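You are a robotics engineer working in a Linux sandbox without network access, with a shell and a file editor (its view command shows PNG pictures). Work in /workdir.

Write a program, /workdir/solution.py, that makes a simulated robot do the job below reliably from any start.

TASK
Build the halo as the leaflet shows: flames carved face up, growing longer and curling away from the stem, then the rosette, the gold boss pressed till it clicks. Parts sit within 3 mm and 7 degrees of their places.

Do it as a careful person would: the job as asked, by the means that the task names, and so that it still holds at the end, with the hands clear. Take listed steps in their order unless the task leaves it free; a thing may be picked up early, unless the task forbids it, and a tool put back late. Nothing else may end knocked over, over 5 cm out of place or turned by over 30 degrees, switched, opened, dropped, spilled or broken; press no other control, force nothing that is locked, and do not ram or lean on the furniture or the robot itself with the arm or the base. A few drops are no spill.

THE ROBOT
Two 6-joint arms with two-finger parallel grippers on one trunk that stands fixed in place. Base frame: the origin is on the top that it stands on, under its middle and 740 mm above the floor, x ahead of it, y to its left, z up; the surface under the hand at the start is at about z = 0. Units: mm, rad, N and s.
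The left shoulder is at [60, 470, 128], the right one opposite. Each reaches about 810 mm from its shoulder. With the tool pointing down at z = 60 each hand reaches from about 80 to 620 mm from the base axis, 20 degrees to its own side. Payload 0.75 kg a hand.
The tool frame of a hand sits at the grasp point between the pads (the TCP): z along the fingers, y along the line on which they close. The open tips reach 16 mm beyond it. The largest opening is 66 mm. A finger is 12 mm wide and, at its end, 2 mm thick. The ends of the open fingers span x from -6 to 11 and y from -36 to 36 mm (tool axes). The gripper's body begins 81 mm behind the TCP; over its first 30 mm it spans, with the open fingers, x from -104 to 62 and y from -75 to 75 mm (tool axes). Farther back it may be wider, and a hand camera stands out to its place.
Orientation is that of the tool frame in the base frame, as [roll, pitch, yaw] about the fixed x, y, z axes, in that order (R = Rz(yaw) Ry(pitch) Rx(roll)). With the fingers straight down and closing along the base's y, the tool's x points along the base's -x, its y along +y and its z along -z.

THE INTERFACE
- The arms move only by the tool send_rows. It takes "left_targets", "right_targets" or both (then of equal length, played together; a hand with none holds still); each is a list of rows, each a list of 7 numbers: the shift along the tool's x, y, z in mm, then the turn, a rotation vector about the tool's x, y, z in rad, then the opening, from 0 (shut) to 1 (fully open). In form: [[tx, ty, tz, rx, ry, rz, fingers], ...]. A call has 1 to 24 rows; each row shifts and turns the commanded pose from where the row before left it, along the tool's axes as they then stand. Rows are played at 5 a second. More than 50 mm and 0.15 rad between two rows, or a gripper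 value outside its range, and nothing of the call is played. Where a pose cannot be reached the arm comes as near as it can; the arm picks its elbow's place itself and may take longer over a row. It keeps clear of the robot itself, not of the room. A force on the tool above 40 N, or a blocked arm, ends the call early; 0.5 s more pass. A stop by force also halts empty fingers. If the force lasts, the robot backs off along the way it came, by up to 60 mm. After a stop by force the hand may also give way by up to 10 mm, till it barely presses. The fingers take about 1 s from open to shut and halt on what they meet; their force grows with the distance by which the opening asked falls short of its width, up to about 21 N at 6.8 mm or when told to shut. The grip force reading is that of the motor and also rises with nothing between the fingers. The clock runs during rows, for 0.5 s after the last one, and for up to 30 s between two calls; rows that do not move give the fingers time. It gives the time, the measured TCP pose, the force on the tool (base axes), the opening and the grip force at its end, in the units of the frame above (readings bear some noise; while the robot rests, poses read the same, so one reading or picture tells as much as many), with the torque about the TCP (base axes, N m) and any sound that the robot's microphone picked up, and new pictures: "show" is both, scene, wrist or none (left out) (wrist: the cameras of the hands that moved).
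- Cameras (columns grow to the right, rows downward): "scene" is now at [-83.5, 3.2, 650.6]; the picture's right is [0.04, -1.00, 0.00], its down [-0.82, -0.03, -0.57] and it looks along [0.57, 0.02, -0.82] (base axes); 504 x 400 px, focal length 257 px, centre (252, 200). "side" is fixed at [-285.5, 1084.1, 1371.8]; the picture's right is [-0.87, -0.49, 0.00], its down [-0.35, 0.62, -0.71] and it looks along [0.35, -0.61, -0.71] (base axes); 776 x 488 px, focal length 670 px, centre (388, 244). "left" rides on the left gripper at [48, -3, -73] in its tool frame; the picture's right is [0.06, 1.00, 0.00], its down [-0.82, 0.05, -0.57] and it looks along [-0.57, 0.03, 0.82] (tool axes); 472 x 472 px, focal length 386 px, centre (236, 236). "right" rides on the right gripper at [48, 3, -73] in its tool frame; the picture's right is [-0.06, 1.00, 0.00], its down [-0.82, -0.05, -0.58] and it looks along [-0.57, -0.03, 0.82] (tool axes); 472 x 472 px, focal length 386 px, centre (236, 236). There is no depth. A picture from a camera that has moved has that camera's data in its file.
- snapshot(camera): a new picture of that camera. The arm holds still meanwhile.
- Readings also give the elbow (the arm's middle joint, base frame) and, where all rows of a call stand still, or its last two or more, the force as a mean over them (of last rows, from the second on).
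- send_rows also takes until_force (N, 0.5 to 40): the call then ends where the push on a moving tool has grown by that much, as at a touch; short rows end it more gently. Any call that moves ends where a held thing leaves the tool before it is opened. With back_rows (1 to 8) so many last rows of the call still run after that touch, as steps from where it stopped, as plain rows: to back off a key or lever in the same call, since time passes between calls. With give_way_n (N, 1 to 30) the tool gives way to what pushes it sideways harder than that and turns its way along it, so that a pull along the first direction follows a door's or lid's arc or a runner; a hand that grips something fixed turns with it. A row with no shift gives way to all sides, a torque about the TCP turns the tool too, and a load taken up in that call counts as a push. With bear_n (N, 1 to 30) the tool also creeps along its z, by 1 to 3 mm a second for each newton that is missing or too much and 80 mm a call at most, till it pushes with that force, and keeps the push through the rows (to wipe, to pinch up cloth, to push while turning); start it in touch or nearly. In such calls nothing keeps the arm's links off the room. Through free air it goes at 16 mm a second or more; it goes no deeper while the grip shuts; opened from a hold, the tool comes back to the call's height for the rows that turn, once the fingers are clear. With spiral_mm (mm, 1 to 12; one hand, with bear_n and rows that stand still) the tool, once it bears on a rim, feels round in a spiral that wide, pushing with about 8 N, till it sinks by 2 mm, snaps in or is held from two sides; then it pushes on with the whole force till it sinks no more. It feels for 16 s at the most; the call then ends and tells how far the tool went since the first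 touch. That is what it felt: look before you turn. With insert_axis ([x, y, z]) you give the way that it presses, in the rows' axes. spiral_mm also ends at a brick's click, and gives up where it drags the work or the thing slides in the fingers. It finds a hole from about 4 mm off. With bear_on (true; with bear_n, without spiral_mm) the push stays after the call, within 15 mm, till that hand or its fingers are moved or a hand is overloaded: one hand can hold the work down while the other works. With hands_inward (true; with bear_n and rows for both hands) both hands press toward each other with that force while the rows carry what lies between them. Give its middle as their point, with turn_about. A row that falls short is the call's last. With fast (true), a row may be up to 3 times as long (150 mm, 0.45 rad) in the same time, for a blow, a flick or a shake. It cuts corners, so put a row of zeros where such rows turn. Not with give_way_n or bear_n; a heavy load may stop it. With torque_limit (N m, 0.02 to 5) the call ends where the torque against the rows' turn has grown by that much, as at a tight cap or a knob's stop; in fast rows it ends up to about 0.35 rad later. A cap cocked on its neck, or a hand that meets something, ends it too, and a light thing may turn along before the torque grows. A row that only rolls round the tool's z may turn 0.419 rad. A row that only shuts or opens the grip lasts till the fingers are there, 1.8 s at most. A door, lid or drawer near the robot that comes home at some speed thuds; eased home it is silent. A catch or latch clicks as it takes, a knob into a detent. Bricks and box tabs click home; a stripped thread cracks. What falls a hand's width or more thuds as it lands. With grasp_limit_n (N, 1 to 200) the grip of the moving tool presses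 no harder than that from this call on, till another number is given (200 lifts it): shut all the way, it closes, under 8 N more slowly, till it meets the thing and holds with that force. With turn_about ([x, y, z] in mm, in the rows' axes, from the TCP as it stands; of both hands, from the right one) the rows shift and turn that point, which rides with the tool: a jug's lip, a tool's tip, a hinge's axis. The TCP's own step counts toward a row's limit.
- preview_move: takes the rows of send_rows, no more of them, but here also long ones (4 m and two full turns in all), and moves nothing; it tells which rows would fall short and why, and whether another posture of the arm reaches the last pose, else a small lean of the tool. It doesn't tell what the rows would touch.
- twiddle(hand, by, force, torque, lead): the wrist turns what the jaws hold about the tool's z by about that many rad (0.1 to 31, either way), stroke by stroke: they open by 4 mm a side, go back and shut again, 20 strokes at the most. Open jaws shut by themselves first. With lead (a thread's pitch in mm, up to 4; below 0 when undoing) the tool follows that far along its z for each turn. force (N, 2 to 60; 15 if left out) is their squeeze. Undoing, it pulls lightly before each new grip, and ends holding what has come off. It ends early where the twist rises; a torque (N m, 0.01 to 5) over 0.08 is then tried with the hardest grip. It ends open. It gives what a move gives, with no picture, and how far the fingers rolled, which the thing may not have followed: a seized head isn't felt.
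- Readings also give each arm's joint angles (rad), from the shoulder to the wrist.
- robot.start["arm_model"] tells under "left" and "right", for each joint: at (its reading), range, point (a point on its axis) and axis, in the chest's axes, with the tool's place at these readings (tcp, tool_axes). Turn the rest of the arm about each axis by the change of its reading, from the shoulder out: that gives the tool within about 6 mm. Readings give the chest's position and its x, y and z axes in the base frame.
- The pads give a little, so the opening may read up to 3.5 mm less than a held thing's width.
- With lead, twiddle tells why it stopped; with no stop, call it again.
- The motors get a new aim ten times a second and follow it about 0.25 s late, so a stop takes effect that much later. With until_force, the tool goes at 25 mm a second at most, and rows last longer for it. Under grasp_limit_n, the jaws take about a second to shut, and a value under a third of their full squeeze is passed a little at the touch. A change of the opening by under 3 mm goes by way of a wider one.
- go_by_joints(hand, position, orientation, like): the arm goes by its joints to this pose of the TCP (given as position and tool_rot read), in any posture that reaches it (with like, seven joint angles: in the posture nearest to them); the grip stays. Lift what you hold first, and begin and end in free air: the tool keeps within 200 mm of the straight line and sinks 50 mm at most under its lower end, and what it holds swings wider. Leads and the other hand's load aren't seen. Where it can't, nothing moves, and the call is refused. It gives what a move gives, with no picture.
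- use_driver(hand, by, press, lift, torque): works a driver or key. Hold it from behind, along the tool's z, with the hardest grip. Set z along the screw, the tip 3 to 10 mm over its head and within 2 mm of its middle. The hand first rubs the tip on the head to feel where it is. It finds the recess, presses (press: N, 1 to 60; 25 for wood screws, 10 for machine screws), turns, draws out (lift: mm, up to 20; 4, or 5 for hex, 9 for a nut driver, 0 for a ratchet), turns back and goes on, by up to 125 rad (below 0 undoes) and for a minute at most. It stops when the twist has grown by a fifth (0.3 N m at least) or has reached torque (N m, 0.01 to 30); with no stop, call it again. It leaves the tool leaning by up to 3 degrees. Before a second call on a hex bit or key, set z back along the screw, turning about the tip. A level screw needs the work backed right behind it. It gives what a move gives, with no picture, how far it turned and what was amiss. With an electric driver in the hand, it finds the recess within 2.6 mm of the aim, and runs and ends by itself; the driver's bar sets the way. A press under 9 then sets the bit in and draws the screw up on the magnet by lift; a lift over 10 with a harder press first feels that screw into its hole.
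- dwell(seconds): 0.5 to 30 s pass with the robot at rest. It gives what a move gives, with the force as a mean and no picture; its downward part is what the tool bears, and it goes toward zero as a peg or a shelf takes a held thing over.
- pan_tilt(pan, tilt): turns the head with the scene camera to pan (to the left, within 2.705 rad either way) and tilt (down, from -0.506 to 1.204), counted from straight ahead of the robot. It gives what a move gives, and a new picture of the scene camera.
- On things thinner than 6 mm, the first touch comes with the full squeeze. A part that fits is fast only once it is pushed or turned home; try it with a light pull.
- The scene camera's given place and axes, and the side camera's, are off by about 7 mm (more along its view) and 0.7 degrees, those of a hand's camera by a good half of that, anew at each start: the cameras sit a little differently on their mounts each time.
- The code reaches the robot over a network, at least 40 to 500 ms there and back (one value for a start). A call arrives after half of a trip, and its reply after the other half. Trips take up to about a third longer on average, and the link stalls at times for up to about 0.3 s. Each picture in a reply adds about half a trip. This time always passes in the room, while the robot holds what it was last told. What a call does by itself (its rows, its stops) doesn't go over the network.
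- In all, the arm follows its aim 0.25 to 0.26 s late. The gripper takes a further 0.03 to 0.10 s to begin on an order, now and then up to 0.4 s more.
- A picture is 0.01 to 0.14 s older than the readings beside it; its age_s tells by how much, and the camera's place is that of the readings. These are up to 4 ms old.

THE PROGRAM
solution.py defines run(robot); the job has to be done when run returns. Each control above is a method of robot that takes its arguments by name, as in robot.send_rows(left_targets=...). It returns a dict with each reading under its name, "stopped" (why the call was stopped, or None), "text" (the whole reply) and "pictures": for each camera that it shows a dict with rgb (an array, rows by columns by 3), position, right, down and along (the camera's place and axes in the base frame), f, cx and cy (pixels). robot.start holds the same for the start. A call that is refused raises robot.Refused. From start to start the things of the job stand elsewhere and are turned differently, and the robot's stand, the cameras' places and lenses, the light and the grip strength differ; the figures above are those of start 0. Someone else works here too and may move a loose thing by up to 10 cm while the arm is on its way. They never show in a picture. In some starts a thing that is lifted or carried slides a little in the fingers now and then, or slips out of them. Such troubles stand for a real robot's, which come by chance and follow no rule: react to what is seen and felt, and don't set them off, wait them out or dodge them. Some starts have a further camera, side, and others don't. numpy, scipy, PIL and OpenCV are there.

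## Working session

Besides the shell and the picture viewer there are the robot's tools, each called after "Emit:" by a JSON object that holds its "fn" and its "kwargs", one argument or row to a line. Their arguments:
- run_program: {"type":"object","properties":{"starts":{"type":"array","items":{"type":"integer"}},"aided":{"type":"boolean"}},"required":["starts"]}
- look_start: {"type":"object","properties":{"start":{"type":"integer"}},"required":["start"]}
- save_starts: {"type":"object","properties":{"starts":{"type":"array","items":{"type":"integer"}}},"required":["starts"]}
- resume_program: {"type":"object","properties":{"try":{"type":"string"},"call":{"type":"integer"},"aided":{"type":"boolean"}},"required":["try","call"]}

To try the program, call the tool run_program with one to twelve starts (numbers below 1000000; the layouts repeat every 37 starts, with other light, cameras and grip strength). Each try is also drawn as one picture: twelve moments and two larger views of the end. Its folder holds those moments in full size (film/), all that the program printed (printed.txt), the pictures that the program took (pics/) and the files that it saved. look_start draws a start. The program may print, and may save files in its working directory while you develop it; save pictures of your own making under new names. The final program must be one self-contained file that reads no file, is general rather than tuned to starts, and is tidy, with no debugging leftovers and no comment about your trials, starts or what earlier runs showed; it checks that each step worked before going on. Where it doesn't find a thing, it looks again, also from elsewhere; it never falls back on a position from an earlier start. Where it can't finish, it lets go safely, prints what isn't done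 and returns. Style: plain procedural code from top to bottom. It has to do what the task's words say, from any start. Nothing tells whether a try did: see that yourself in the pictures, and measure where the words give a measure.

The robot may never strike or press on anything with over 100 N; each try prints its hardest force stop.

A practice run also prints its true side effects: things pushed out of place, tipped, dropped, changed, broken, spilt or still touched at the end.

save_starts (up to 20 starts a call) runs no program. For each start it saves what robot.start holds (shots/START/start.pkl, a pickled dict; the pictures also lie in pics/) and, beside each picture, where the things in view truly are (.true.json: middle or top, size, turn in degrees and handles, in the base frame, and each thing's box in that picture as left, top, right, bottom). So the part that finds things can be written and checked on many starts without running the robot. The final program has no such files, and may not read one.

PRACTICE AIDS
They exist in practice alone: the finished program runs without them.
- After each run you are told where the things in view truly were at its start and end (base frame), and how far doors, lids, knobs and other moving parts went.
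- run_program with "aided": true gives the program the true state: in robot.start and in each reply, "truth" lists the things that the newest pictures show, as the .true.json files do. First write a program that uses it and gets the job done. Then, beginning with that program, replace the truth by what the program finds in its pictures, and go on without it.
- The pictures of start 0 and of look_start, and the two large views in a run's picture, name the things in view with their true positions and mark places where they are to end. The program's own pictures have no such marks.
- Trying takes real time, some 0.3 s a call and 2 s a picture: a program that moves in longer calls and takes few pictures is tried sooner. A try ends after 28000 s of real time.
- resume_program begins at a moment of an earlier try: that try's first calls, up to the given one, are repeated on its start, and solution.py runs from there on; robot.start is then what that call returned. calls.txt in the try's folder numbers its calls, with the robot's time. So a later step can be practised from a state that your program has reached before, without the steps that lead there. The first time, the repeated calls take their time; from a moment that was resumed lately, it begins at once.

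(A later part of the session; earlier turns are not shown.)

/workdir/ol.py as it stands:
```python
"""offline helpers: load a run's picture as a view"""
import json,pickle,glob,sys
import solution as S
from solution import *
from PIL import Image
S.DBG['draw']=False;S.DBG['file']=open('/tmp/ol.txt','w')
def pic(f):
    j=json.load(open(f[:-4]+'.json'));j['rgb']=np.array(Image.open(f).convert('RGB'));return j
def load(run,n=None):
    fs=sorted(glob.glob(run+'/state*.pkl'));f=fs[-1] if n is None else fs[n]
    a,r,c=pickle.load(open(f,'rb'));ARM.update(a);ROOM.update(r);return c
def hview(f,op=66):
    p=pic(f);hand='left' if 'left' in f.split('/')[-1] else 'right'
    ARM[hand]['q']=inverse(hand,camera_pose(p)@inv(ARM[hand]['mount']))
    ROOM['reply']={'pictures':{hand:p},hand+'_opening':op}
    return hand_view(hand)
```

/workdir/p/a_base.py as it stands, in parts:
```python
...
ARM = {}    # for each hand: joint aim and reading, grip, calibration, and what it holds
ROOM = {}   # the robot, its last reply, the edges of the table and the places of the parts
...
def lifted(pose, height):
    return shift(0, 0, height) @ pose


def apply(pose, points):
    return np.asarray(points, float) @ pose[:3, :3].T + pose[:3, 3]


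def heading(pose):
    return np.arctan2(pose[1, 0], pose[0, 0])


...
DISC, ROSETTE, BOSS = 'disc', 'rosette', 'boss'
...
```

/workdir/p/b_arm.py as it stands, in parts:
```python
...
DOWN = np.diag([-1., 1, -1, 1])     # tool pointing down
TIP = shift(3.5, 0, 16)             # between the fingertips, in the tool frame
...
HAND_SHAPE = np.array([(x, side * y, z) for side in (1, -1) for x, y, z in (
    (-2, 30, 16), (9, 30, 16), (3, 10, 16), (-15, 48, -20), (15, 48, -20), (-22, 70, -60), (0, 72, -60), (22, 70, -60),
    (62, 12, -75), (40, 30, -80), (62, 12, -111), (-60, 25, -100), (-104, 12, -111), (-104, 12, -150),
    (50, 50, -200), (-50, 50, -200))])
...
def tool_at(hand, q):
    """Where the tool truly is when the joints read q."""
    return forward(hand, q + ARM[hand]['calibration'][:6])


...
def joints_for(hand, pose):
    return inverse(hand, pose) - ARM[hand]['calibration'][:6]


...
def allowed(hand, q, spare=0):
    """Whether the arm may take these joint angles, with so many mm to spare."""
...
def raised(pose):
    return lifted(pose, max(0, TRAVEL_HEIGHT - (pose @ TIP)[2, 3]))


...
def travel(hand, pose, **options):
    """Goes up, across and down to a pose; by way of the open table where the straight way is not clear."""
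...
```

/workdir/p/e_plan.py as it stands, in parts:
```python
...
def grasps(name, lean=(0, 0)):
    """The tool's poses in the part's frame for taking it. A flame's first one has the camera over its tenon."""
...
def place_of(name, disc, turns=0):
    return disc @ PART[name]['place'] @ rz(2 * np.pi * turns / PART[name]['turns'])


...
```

```bash
cd /workdir && ls runs/030_start12/*.pkl; cat > /tmp/t.py <<'EOF'
from ol import *
run='runs/030_start12';fs=sorted(glob.glob(run+'/state*.pkl'));print(load(run,[i for i,f in enumerate(fs) if int(f[-7:-4])<=240][-1]))
ys,ft=ROOM['foot'];print([(int(y),int(np.interp(y,ys,ft))) for y in range(60,260,12)],ROOM['back wall'])
hand='left';name='left tiny flame';g=grasps(name)[0]
ARM[hand]['q']=joints_for(hand,lifted(ROOM['at'][name]@g,35));ARM[hand]['hold']=inv(g);ARM[hand]['parked']=False;ARM['right']['parked']=True
got={}
def fake(hand,path,**o): got['p']=path
S.drive=fake;S.renew_aim=lambda h:None
travel(hand,raised(lifted(place_of(name,ROOM['at'][DISC]),51)@g))
for q in got['p']:
    T=tool_at(hand,q);P=apply(T,HAND_SHAPE);x,y,z=P.T
    b=np.minimum(np.interp(y, *ROOM['foot']) + 0.65 * z, ROOM['back wall']) - x - 8
    print((T@TIP)[:3,3],round(np.degrees(heading(T@DOWN))),'behind',b.min().round(),P[b.argmin()],allowed(hand,q,-2))
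EOF
python3 /tmp/t.py; python3 - <<'EOF'
import json
j=json.load(open('/workdir/shots/12/pics/000_scene.true.json'));j=j if isinstance(j,list) else j.get('things',j)
print([t for t in j if 'leaflet' in t['name']])
EOF
grep -n "like rosette" runs/030_start26/log.txt | head -3; ls runs/030_start26/pics | grep png | sed -n 17,26p | tr '\n' ' '; ls runs/030_start28/pics | grep png | sed -n 17,26p | tr '\n' ' '
```

```text
runs/030_start12/state092.pkl
runs/030_start12/state111.pkl
runs/030_start12/state140.pkl
runs/030_start12/state160.pkl
runs/030_start12/state182.pkl
runs/030_start12/state197.pkl
runs/030_start12/state221.pkl
runs/030_start12/state238.pkl
runs/030_start12/state273.pkl
runs/030_start12/state306.pkl
runs/030_start12/state333.pkl
runs/030_start12/state356.pkl
238
[(60, 465), (72, 465), (84, 465), (96, 465), (108, 465), (120, 465), (132, 465), (144, 465), (156, 465), (168, 681), (180, 681), (192, 675), (204, 675), (216, 675), (228, 675), (240, 675), (252, 675)] 681.0
[507.1 250.4  49.7] -20 behind 61.0 [612.2 224.9 215.7] True
[507.1 250.4  62. ] -20 behind 61.0 [612.2 224.9 189. ] True
[497.3 235.8  62. ] -27 behind 74.0 [598.9 198.2 227.9] True
[487.1 221.6  62. ] -33 behind 9.0 [570.5 152.5 188.9] True
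[476.4 207.9  62. ] -40 behind 13.0 [566.8 147.9 188.8] True
[465.3 194.5  62. ] -47 behind 31.0 [548.3 124.5 188.7] True
[453.9 181.6  62. ] -53 behind 51.0 [528.2 102.5 188.7] True
[442.  169.1  62.1] -60 behind 73.0 [506.7  82.  188.7] True
[429.7 157.1  62.1] -67 behind 52.0 [481.3 159.2  97.8] True
[417.1 145.6  62.1] -73 behind 50.0 [447.4 149.   61.9] True
[404.2 134.5  62.1] -80 behind 63.0 [434.7 134.4  61.9] True
[390.9 124.   62.1] -87 behind 76.0 [421.2 120.3  61.9] True
[377.3 113.9  62.1] -93 behind 90.0 [407.6 117.7  61.9] True
[363.4 104.3  62.1] -100 behind 103.0 [393.9 104.6  61.9] True
[349.2  95.2  62.1] -106 behind 118.0 [379.6  92.   61.9] True
[334.8  86.7  62.1] -113 behind 133.0 [364.5  80.   61.9] True
[320.1  78.7  62.1] -120 behind 148.0 [348.9  68.6  61.9] True
[305.2  71.2  62.1] -126 behind 165.0 [332.6  57.8  61.9] True
[290.   64.3  62.1] -133 behind 182.0 [315.7  47.8  61.9] True
[274.7  57.9  62. ] -140 behind 199.0 [298.3  38.6  61.9] True
[259.2  52.1  62. ] -146 behind 217.0 [280.4  30.2  61.9] True
[243.5  46.9  62. ] -153 behind 235.0 [262.   22.6  61.9] True
[227.7  42.2  62. ] -160 behind 254.0 [243.3  16.   61.9] True
[211.8  38.1  62. ] -166 behind 273.0 [224.2  10.3  61.9] True
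[195.8  34.6  62. ] -173 behind 292.0 [204.9   5.5  62. ] True
[179.7  31.7  62. ] -180 behind 312.0 [185.4   1.7  62. ] True
[163.5  29.4  62. ] 174 behind 325.0 [172.3  58.6  62. ] True
[147.4  27.7  62. ] 167 behind 338.0 [159.4  55.7  62. ] True
[131.2  26.5  62. ] 160 behind 351.0 [146.4  53.   62. ] True
[{'name': 'halo leaflet', 'centre': [569.0, -60.0, 133.0], 'size': [420.0, 193.0, 265.0], 'yaw': -90.0, 'tilt': 0, 'foot_top_z': [0.0, 265.0], 'box': [173, 34, 311, 144]}]
67:   like rosette 0.76 0.33 50 [ 415.4 -335.1   -4.3]
151:   like rosette 0.76 0.34 51 [ 415.5 -334.9   -6.4]
179:   like rosette 0.69 0.63 161 [ 411.8 -332.7   -2.8]
035_scene.png 036_scene.png 038_right.png 039_right.png 041_right.png 042_right.png 046_left.png 048_left.png 049_left.png 051_left.png 035_scene.png 036_scene.png 038_right.png 039_right.png 041_right.png 042_right.png 046_left.png 048_left.png 049_left.png 050_left.png 
```

```bash
cd /workdir; ls; wc -l p/*.py; cat build.py; cat ed.py; cat sm.sh; cat ol.py
```

```text
an1.py
an2.py
an3.py
an4.py
ba_disc.py
ba_fl.py
build.py
cal24_left.pkl
cal24_right.pkl
disc.pkl
e1.py
e2.py
e3.py
e4.py
e5.py
e6.py
e7.py
e8.py
e9.py
eS.py
ed.py
exp1.py
exp2.py
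exp3.py
exp4.py
exp5.py
exp6.py
exp7.py
exp8.py
exp9.py
fits24.pkl
fl_init.py
flames.pkl
geo.py
kin0.py
lg.sh
lib0.py
lib1.py
log.txt
ml.py
mm.py
mont.py
ol.py
orth.pkl
p
p_old14
p_old20
p_old22
p_old26
p_old28
pics
plot.py
r1.py
r2.py
r3.py
runs
shots
sm.sh
solution.py
start0
t1.py
t10.py
t11.py
t12.py
t13.py
t2.py
t3.py
t4.py
t5.py
t6.py
t7.py
t8.py
t9.py
test1.py
test2.py
tp.py
truths.py
tv.py
v
vis0.py
  207 p/a_base.py
  236 p/b_arm.py
  294 p/c_see.py
  286 p/d_find.py
   52 p/dbg.py
  130 p/e_plan.py
  490 p/f_job.py
 1695 total
import sys,re
fs=['a_base.py','b_arm.py','c_see.py','d_find.py','e_plan.py','f_job.py']
s=''.join(open('/workdir/p/'+f).read() for f in fs)
if 'final' in sys.argv:
    s=''.join(l for l in s.splitlines(True) if '#dbg' not in l)
else:
    s+='\n'+open('/workdir/p/dbg.py').read()
    for a in sys.argv[1:]: s+='\n'+open(a).read()
compile(s,'solution.py','exec')
open('/workdir/solution.py','w').write(s)
import re
def sub(f,a,b,n=1):
    s=open('/workdir/p/'+f).read();assert s.count(a)>=1,(f,a);assert n==0 or s.count(a)==n,(f,a,s.count(a));open('/workdir/p/'+f,'w').write(s.replace(a,b))
def fn(f,name,new):
    s=open('/workdir/p/'+f).read();m=re.search(r'^def '+name+r'\(.*?(?=^\n\n\S|\Z)',s,re.S|re.M);assert m,name
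    open('/workdir/p/'+f,'w').write(s[:m.start()]+new.strip('\n')+'\n'+s[m.end():])
#!/bin/bash
# one-screen summary of a run
echo "== $1"
awk '/^## [0-9]+ (pick|put|nudge|slide|hooked|halo moved|made out|sweep|site|bear)/{if(l)print "      ",l; l=""; print substr($0,4,70)} /insert/{if(l)print "      ",l; l=""} /  off /{l=$0; sub(/out.*grasp/,"G",l)} /seated/{if(l)print "      ",l; l=""; printf "       S %s\n", substr($0,index($0,"seated")+7)} /STOP/{print "!!",substr($0,1,160)} /TRUE|END/{print substr($0,8)}' $1/log.txt | cut -c1-130
tail -3 $1/printed.txt
"""offline helpers: load a run's picture as a view"""
import json,pickle,glob,sys
import solution as S
from solution import *
from PIL import Image
S.DBG['draw']=False;S.DBG['file']=open('/tmp/ol.txt','w')
def pic(f):
    j=json.load(open(f[:-4]+'.json'));j['rgb']=np.array(Image.open(f).convert('RGB'));return j
def load(run,n=None):
    fs=sorted(glob.glob(run+'/state*.pkl'));f=fs[-1] if n is None else fs[n]
    a,r,c=pickle.load(open(f,'rb'));ARM.update(a);ROOM.update(r);return c
def hview(f,op=66):
    p=pic(f);hand='left' if 'left' in f.split('/')[-1] else 'right'
    ARM[hand]['q']=inverse(hand,camera_pose(p)@inv(ARM[hand]['mount']))
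    ROOM['reply']={'pictures':{hand:p},hand+'_opening':op}
    return hand_view(hand)
```

```bash
cd /workdir; cat p/a_base.py p/b_arm.py
```

```text
"""Builds the flame halo: disc, nine flames, rosette and boss.

Poses are 4x4 matrices in the base frame; lengths are in mm and angles in rad. A part's own frame lies on its
underside: under the middle of a round part, and at a flame's root with x towards its tip.
"""
import cv2
import numpy as np
from numpy.linalg import inv, norm
from scipy.optimize import least_squares
from scipy.spatial.distance import cdist
from scipy.spatial.transform import Rotation

ARM = {}    # for each hand: joint aim and reading, grip, calibration, and what it holds
ROOM = {}   # the robot, its last reply, the edges of the table and the places of the parts


# ---------------------------------------------------------------- rigid motions

def turn(vector):
    angle = np.sqrt(vector[0] ** 2 + vector[1] ** 2 + vector[2] ** 2)
    if angle < 1e-12:
        return np.eye(3)
    x, y, z = np.asarray(vector) / angle
    cross = np.array([[0, -z, y], [z, 0, -x], [-y, x, 0]])
    return np.eye(3) + np.sin(angle) * cross + (1 - np.cos(angle)) * cross @ cross


def frame(position=(0, 0, 0), axes=np.eye(3)):
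    pose = np.eye(4)
    pose[:3, :3], pose[:3, 3] = axes, position
    return pose


def shift(x, y, z):
    return frame((x, y, z))


def rx(angle):
    c, s = np.cos(angle), np.sin(angle)
    return np.array([[1, 0, 0, 0], [0, c, -s, 0], [0, s, c, 0], [0, 0, 0, 1]])


def ry(angle):
    c, s = np.cos(angle), np.sin(angle)
    return np.array([[c, 0, s, 0], [0, 1, 0, 0], [-s, 0, c, 0], [0, 0, 0, 1]])


def rz(angle):
    c, s = np.cos(angle), np.sin(angle)
    return np.array([[c, -s, 0, 0], [s, c, 0, 0], [0, 0, 1, 0], [0, 0, 0, 1]])


def flat(x, y, angle):
    return shift(x, y, 0) @ rz(angle)


def lifted(pose, height):
    return shift(0, 0, height) @ pose


def apply(pose, points):
    return np.asarray(points, float) @ pose[:3, :3].T + pose[:3, 3]


def heading(pose):
    return np.arctan2(pose[1, 0], pose[0, 0])


def level(pose):
    return flat(pose[0, 3], pose[1, 3], heading(pose))


def slant(pose):
    return np.arccos(min(pose[2, 2], 1))


def twist(pose):
    """A pose as six numbers: its shift and its rotation vector."""
    return np.r_[pose[:3, 3], Rotation.from_matrix(pose[:3, :3]).as_rotvec()]


def gap(a, b):
    """Shift and rotation vector from pose b to pose a, in base axes."""
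    return twist(frame(a[:3, 3] - b[:3, 3], a[:3, :3] @ b[:3, :3].T))


# ---------------------------------------------------------------- the parts

DISC, ROSETTE, BOSS = 'disc', 'rosette', 'boss'

# Flame bodies seen from above, carved face up, as they sit left of the crown.
FLAME_BODY = {
    'crown': [(0, -17.9), (16.3, -20.2), (20.5, -20.4), (24.8, -19.8), (27, -16.6), (32.9, -16.1), (40.1, -14.2),
              (51.7, -9.5), (53.7, -7.4), (77.5, -1.7), (80.2, -0.6), (80.2, 0.6), (77.5, 1.7), (53.7, 7.4),
              (51.7, 9.5), (40.1, 14.2), (32.9, 16.1), (27, 16.6), (24.8, 19.8), (20.5, 20.4), (16.3, 20.2),
              (0, 17.9)],
    'long': [(0, -17.5), (7.1, -19.6), (13.6, -21.1), (15.4, -21.2), (16.9, -18.4), (23.7, -20.1), (29, -20.6),
             (39.2, -20.6), (40.7, -19.4), (48.7, -21), (58.9, -24.2), (61.4, -24.1), (67.3, -26), (67, -24.4),
             (50.4, -10.5), (47.6, -7), (35.8, 5.1), (32.1, 8.2), (27.7, 11.1), (26.3, 14.3), (25, 15.4),
             (20.9, 17.4), (16.3, 18.4), (6.1, 17.8), (3.8, 18.7), (0, 17.7)],
    'medium': [(0, -17.5), (5.8, -19.6), (11.3, -21.1), (12.5, -21.1), (13.7, -18.3), (18.2, -19.6), (22.1, -20.1),
               (31.8, -19.8), (33.3, -18.5), (39.2, -19.3), (45.6, -21.2), (54.6, -22.4), (54.9, -21.9), (54.8, -21),
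               (48.2, -15.4), (41.1, -8.7), (29.6, 5.5), (26.5, 8.6), (22.9, 11.1), (21.7, 14.5), (20.4, 15.5),
               (17.7, 17.2), (13.7, 18.4), (7.1, 17.7), (1.7, 18.4), (0, 17.2)],
    'short': [(0, -18.2), (5.2, -20.1), (9, -21.3), (10.1, -21.3), (11, -18.5), (16, -19.9), (20.6, -19.8),
              (25.8, -18.9), (26.9, -17.4), (32, -17.7), (37.1, -18.8), (40.9, -18.2), (44.3, -19.1), (44.2, -17.2),
              (33.6, -7.1), (31.1, -3.1), (22.3, 8.7), (18.5, 11.9), (17.2, 15.8), (13.4, 18.2), (10.7, 18.7),
              (7.1, 18.2), (1.7, 18.7), (0, 17.8)],
    'tiny': [(0, -18.1), (5.5, -20.6), (7.5, -21), (8, -18.7), (14.3, -19.2), (19.1, -17.4), (20.1, -15.9),
             (24.4, -15.7), (28.7, -16), (30.2, -15), (32.9, -15), (33.1, -13.5), (25, -5), (16.5, 9.6),
             (13.8, 12.3), (13, 15.9), (10.6, 18.1), (8.2, 18.9), (2.9, 17.9), (1.9, 18.8), (0, 17.7)]}


def edge_samples(low, top, step):
    """Points, with their directions, along the lower, upper and jutting upright edges of a solid."""
    sense = np.sign(cv2.contourArea(low[:, :2].astype(np.float32), True))
    points, ways = [], []
    for i in range(len(low)):
        edges = [(ring[i - 1], ring[i]) for ring in (low, top)]
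        before, after = low[i - 1] - low[i - 2], low[i] - low[i - 1]
        if sense * np.cross(before, after)[2] > 0.3 * norm(before) * norm(after):
            edges.append((low[i - 1], top[i - 1]))
        for a, b in edges:
            count = max(1, round(norm(b - a) / step))
            points += [a + (b - a) * (k + 0.5) / count for k in range(count)]
            ways += [(b - a) / norm(b - a)] * count
    return np.c_[points, ways]


def model_of(solids, step=1.0):
    """A model made of solids, each given by its lower and its upper ring of corners."""
    samples = np.concatenate([edge_samples(low, top, step) for low, top in solids])
    moments = cv2.moments(solids[0][0][:, :2].astype(np.float32))
    centre = np.array([moments['m10'] / moments['m00'], moments['m01'] / moments['m00'], 7])
    rim = samples[samples[:, 2] == 0, :3]
    footprint = np.concatenate([rim[::4]] + [rim[::12] * k + centre * [1, 1, 0] * (1 - k) for k in (0.3, 0.65)])
    return dict(solids=solids, points=samples[:, :3], ways=samples[:, 3:], centre=centre, area=moments['m00'],
                footprint=footprint)


def prism(outline, height):
    outline = np.array(outline, float)[:, :2]
    return np.c_[outline, np.zeros(len(outline))], np.c_[outline, np.broadcast_to(height, len(outline))]


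def circle(radius, z, count=24):
    angles = np.arange(count) * 2 * np.pi / count
    return np.c_[radius * np.cos(angles), radius * np.sin(angles), np.full(count, z)]


def flame_model(size, side):
    tenon = [(0, 16), (0, 5.68), (-14.15, 9.2), (-14.15, -9.2), (0, -5.68), (0, -16)]
    heights = [14.8, 16, 16, 16, 16, 14.8] + [13.6] * len(FLAME_BODY[size])
    return model_of([prism(np.array(tenon + FLAME_BODY[size]) * [1, side], heights)])


def disc_model():
    side = [(65, -21.12, 0), (65, -6.02, 0), (50.98, -9.55, 0), (50.98, 9.55, 0), (65, 6.02, 0)]
    rim = [corner[:2] for k in range(-4, 5) for corner in apply(rz(k * np.pi / 5), side)]
    stem = [(-65, 21.12), (-65.1, 16.83), (-71.33, 15.54), (-95.06, 10.97), (-117, 11)]
    return model_of([prism(rim + stem + [(x, -y) for x, y in stem[:0:-1]], 15.2)], 1.5)


def rosette_model():
    angles = np.linspace(-1.24, 1.24, 9)[:-1]
    petal = np.c_[18 + 9.2 * np.cos(angles), 9.2 * np.sin(angles), 0 * angles]
    return model_of([prism(np.concatenate([apply(rz(k * np.pi / 4), petal) for k in range(8)]), 10.6)], 1.2)


def boss_model():
    rings = [circle(*ring) for ring in ((11.05, 0), (11.05, 8.5), (10.2, 11.7), (7.8, 14.5), (4.2, 16.4))]
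    return model_of(list(zip(rings, rings[1:])))


def list_parts():
    """All parts in the leaflet's order: model, place on the disc, and how each is gripped and fitted.

    grip is where the fingertips go, width what they hold there, and hinge the point about which the part may tip
    between them. nose is the point that enters, entry how far above its place it meets the slot or the peg, and
    turns the number of ways in which the part fits.
    """
    parts = {DISC: dict(disc_model(), place=np.eye(4), grip=(0, 0, 20), width=8, turns=1)}
    for k, size in enumerate(FLAME_BODY):
        widest = 0.245 * max(FLAME_BODY[size])[0]
        for side, word in ((1, 'left '), (-1, 'right ')) if k else ((0, ''),):
            parts[f'{word}{size} flame'] = dict(
                flame_model(size, side or 1), place=rz(side * k * np.pi / 5) @ shift(65.4, 0, 0),
                grip=(min(widest + 2.2, 12.5), -1.2 * side, 2.5), width=40, hinge=(widest, 0, 4.5), nose=(-5, 0, 0),
                entry=16, turns=1)
    parts[ROSETTE] = dict(rosette_model(), place=shift(0, 0, 16), grip=(0, 0, 2.5), width=52, hinge=(0, 0, 4.5),
                          nose=(0, 0, 0), entry=22, turns=8)
    parts[BOSS] = dict(boss_model(), place=shift(0, 0, 29), grip=(0, 0, 3.5), width=22, hinge=(0, 0, 5.5),
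                       nose=(0, 0, 0), entry=9, turns=12)
    return parts


PART = list_parts()
ORDER = list(PART)[1:]
FLAMES = ORDER[:-2]


def halo_model(names):
    """The disc with these parts in their places."""
    return model_of([tuple(apply(PART[name]['place'], ring) for ring in solid)
                     for name in [DISC, *names] for solid in PART[name]['solids']], 1.5)


# ---------------------------------------------------------------- the arms

SIDE = {'left': 1, 'right': -1}
SHOULDER = {hand: np.array([60., 470 * side, 128]) for hand, side in SIDE.items()}
UPPER_ARM, FOREARM, WRIST, CRANK = 305.9, 300.0, 199.7, 0.1974
JOINT_LOW = np.array([-3.0, -1.8, 0.5, -1.5, 0.2, -2.94])
JOINT_HIGH = np.array([3.0, 1.2, 3.05, 1.5, 2.18, 2.94])
DOWN = np.diag([-1., 1, -1, 1])     # tool pointing down
TIP = shift(3.5, 0, 16)             # between the fingertips, in the tool frame
FULL_OPENING = 66
TRAVEL_HEIGHT = 62                  # of the fingertips
HAND_SHAPE = np.array([(x, side * y, z) for side in (1, -1) for x, y, z in (
    (-2, 30, 16), (9, 30, 16), (3, 10, 16), (-15, 48, -20), (15, 48, -20), (-22, 70, -60), (0, 72, -60), (22, 70, -60),
    (62, 12, -75), (40, 30, -80), (62, 12, -111), (-60, 25, -100), (-104, 12, -111), (-104, 12, -150),
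    (50, 50, -200), (-50, 50, -200))])
ELBOW_SHAPE = [(-18, -42, 315), (-18, 42, 315)]     # the back corners of the upper arm


def forward(hand, q):
    return (frame(SHOULDER[hand]) @ rz(q[0]) @ ry(q[1] + CRANK) @ shift(0, 0, UPPER_ARM) @ ry(q[2] - CRANK)
            @ shift(0, 0, FOREARM) @ rz(q[3]) @ ry(q[4]) @ rz(q[5]) @ shift(0, 0, WRIST))


def inverse(hand, pose):
    w = pose[:3, 3] - WRIST * pose[:3, 2] - SHOULDER[hand]
    waist = np.arctan2(w[1], w[0])
    elbow = np.arccos(np.clip((w @ w - UPPER_ARM ** 2 - FOREARM ** 2) / (2 * UPPER_ARM * FOREARM), -1, 1))
    up = (np.arctan2(np.hypot(w[0], w[1]), w[2])
          - np.arctan2(FOREARM * np.sin(elbow), UPPER_ARM + FOREARM * np.cos(elbow)))
    m = (rz(waist) @ ry(up + elbow)).T @ pose
    return np.array([waist, up - CRANK, elbow + CRANK, np.arctan2(m[1, 2], m[0, 2]),
                     np.arccos(np.clip(m[2, 2], -1, 1)), np.arctan2(m[2, 1], -m[2, 0])])


def tool_at(hand, q):
    """Where the tool truly is when the joints read q."""
    return forward(hand, q + ARM[hand]['calibration'][:6])


def tool(hand):
    return tool_at(hand, ARM[hand]['q'])


def joints_for(hand, pose):
    return inverse(hand, pose) - ARM[hand]['calibration'][:6]


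def mount(hand, calibration=None):
    """The hand camera's pose in the tool frame."""
    c = ARM[hand]['calibration'] if calibration is None else calibration
    return ARM[hand]['mount'] @ frame(c[6:9], turn(c[9:]))


def azimuth(hand, point):
    return np.arctan2(point[1] - SHOULDER[hand][1], point[0] - SHOULDER[hand][0])


def read_pose(reply, hand):
    return frame(reply[hand + '_position'], Rotation.from_euler('xyz', reply[hand + '_tool_rot']).as_matrix())


def camera_pose(picture):
    return frame(picture['position'], np.array([picture['right'], picture['down'], picture['along']]).T)


def opening(hand):
    return ROOM['reply'][hand + '_opening']


def off_shoulders(points):
    return np.hypot(points[..., 0] - SHOULDER['left'][0], abs(points[..., 1]) - SHOULDER['left'][1])


def clear(points, spare=0):
    """Whether points keep off the table, the mast, the shoulders, the walls and the leaning leaflets."""
    x, y, z = points.T
    mast = np.hypot(x + 0.3 * np.maximum(z - 95, 0), y) - np.interp(z, (20, 40), (54, 32))
    shoulder = off_shoulders(points) - np.interp(z, (95, 135), (93, 62))
    behind = np.minimum(np.interp(y, *ROOM['foot']) + 0.65 * z, ROOM['back wall']) - x - 8
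    return z.min() > -8 and min(mast.min(), shoulder.min(), behind.min(), y.min() - ROOM['right wall'] - 8) > spare


def allowed(hand, q, spare=0):
    """Whether the arm may take these joint angles, with so many mm to spare."""
    elbow = apply(frame(SHOULDER[hand]) @ rz(q[0]) @ ry(q[1]), ELBOW_SHAPE)
    return (min((q - JOINT_LOW).min(), (JOINT_HIGH - q).min()) > 0.015 * spare and -2 < SIDE[hand] * q[0] < 1
            and elbow[:, 1].min() - ROOM['right wall'] > spare
            and clear(apply(tool_at(hand, q), HAND_SHAPE), spare)
            and clear(apply(forward(hand, q), HAND_SHAPE[6:]) + [0, 0, 4], spare - 2))


def raised(pose):
    return lifted(pose, max(0, TRAVEL_HEIGHT - (pose @ TIP)[2, 3]))


def reaches(hand, pose, spare=0):
    """Whether the tool can come down to a pose from the travel height."""
    return all(allowed(hand, joints_for(hand, p), spare) for p in (pose, raised(pose)))


def note(hand, reply):
    """Takes in a reply: where the arm is, and whether the boss was last heard to snap home or to pop loose."""
    ROOM['reply'], ARM[hand]['q'] = reply, inverse(hand, read_pose(reply, hand))
    heard = str(reply.get('heard'))
    home, loosened = max(heard.rfind('snap'), heard.rfind('click')), heard.rfind('pop')
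    if home != loosened:
        ROOM['clicked'] = home > loosened


def send(hand, aims, still=2, look=False, **options):
    """Plays joint aims as rows of tool steps. Tells whether all of them were played."""
    arm = ARM[hand]
    poses = [forward(hand, q) for q in [arm['aim'], *aims]]
    steps = [twist(inv(a) @ b).tolist() for a, b in zip(poses, poses[1:])] + [[0.] * 6] * still
    rows = [step + [min(arm['grip'] / FULL_OPENING, 1.)] for step in steps]
    arm['aim'], complete = ([arm['aim'], *aims])[-1], True
    while rows and complete:
        show = 'wrist' if look and len(rows) <= 24 else 'none'
        reply = ROOM['robot'].send_rows(**{hand + '_targets': rows[:24]}, show=show, **options)
        rows, complete = rows[24:], not reply['stopped'] and 'out of reach' not in reply['text']
        note(hand, reply)
        dbg_call(hand, reply, complete) #dbg
    if hand in reply.get('pictures', {}):
        arm['q'] = inverse(hand, camera_pose(reply['pictures'][hand]) @ inv(arm['mount']))
    if not complete:
        arm['aim'] = arm['q']
    return complete


def set_grip(hand, width, look=False):
    ARM[hand]['grip'] = float(width)
    return send(hand, [], still=5, look=look)


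def line(hand, start, end, step):
    """Joint angles for a sweep of the tool about the shoulder; the wrist rolls evenly, never through its end stop."""
    ends = []
    for q in (start, end):
        pose = forward(hand, q)
        bearing, radius = azimuth(hand, pose[:3, 3]), norm((pose[:3, 3] - SHOULDER[hand])[:2])
        lean = twist(pose @ rz(q[0] - q[5]) @ DOWN)[3:]
        ends.append(np.r_[bearing, radius, pose[2, 3], lean, q[5] - q[0]])
    change, apart = ends[1] - ends[0], gap(forward(hand, start), forward(hand, end))
    count = int(max(norm(apart[:3]) / step, norm(apart[3:]) / 0.12, abs(change[6]) / 0.12)) + 1
    between = [ends[0] + change * k / count for k in range(1, count)]
    return [inverse(hand, frame(apply(flat(*SHOULDER[hand][:2], v[0]), (v[1], 0, v[2])), turn(v[3:6]))
                    @ DOWN @ rz(v[6])) for v in between] + [end]


def slack(q, sense):
    """How far the aim of each joint has to lead it, for friction and weight, when it moves in this sense."""
    load = 6.29 * np.sin(q[1] + CRANK) + 3.81 * np.sin(q[1] + q[2])
    return np.where(sense > 0, [2.5, 5 - 1.6 * load, 3.5, 1.5, 3, 4], [-2, -3 - 4 * load, -11, -1.5, -8, -4]) / 1000


def drive(hand, path, **options):
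    """Takes the joints along a path, each aim leading by its joint's slack, and eases into the end."""
    arm = ARM[hand]
    before, end = [arm['q'], *path][-2:]
    length = norm(gap(forward(hand, before), forward(hand, end)) * [1, 1, 1, 200, 200, 200])
    path = path[:-1] + [end + (before - end) * left / length for left in (12, 5, 1.5) if left < 0.7 * length] + [end]
    aim, reached, aims = arm['aim'], arm['q'], []
    run = np.zeros(6) #dbg
    for q in path:
        change = q - reached
        moving = abs(change) > 0.0015
        new = np.where(moving, q + slack(q, change), aim)
        reached = np.where(moving, q, reached)
        run = np.where(moving, np.where(run * change > 0, run + change, change), run) #dbg
        step = gap(forward(hand, new), forward(hand, aim))
        count = int(max(norm(step[:3]) / 47, norm(step[3:]) / 0.14)) + 1
        aims += [aim + (new - aim) * (k + 1) / count for k in range(count)]
        aim = new
    complete = send(hand, aims, **options)
    dbg_miss(hand, end, run) #dbg
    return complete


def move(hand, pose, step=15, **options):
    return drive(hand, line(hand, ARM[hand]['q'], joints_for(hand, pose), step), **options)


def travel(hand, pose, **options):
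    """Goes up, across and down to a pose; by way of the open table where the straight way is not clear."""
    other = 'left' if hand == 'right' else 'right'
    if not ARM[other]['parked']:
        park(other)
    if ARM[hand]['parked']:
        renew_aim(hand)
    ARM[hand]['parked'] = False
    up, over = joints_for(hand, raised(tool(hand))), joints_for(hand, raised(pose))
    step = 30 if ARM[hand]['hold'] is not None else 42
    routes = [[up, over]]
    for x, y in ((280, 120), (330, 270)):
        hub = joints_for(hand, shift(x, SIDE[hand] * y, TRAVEL_HEIGHT + 20) @ DOWN)
        routes.append([up, np.r_[hub[:5], up[5]], np.r_[hub[:5], over[5]], over])
    paths = [[q for a, b in zip(route, route[1:]) for q in line(hand, a, b, step)] for route in routes]
    path = min(paths, key=lambda p: sum(not allowed(hand, q, -2) for q in p))
    path = line(hand, ARM[hand]['q'], up, 15) + path
    if raised(pose)[2, 3] > pose[2, 3] + 1:
        path += [over] + line(hand, over, joints_for(hand, pose), 15)
    return drive(hand, path, **options)


def park(hand):
    """Takes a hand up and aside, clear of the work and of the head camera's view."""
    other = 'left' if hand == 'right' else 'right'
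    was_parked, ARM[other]['parked'] = ARM[other]['parked'], True
    travel(hand, shift(320, 450 * SIDE[hand], 230) @ DOWN, still=0)
    ARM[hand]['parked'], ARM[other]['parked'] = True, was_parked


def renew_aim(hand):
    """Tells the arm its aim outright: stops reset it, and steps that are added up let it drift."""
    arm = ARM[hand]
    pose = forward(hand, arm['aim'])
    reply = ROOM['robot'].go_by_joints(hand=hand, position=pose[:3, 3].tolist(),
                                       orientation=Rotation.from_matrix(pose[:3, :3]).as_euler('xyz').tolist(),
                                       like=list(ROOM['reply'][hand + '_joint angles']))
    note(hand, reply)
    dbg_call(hand, reply, True) #dbg


def stir(hand, pose, width, calm=0, **options):
    """Eases the tool to a pose while the wrist stirs by so many mm, after some calm rows, to work past friction."""
    q = joints_for(hand, pose)
    start = ARM[hand]['aim']
    end = q + 0.6 * slack(q, np.ones(6)) + 0.4 * slack(q, -np.ones(6)) - [0, 0, 0.004, 0, 0, 0]
    aims, rows = [], 15 + calm
    for row in range(1, rows + 1):
        size = width / WRIST * np.interp(row, (calm, calm + 3, rows - 4, rows), (0, 1, 1, 0))
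        circling = np.array([0, 0, 0, np.sin(1.2 * row), np.sin(0.85 * row), np.sin(row + 1)])
        aims.append(start + (end - start) * min(1, row / 8) + size * circling)
    return send(hand, aims, still=0, **options)
```

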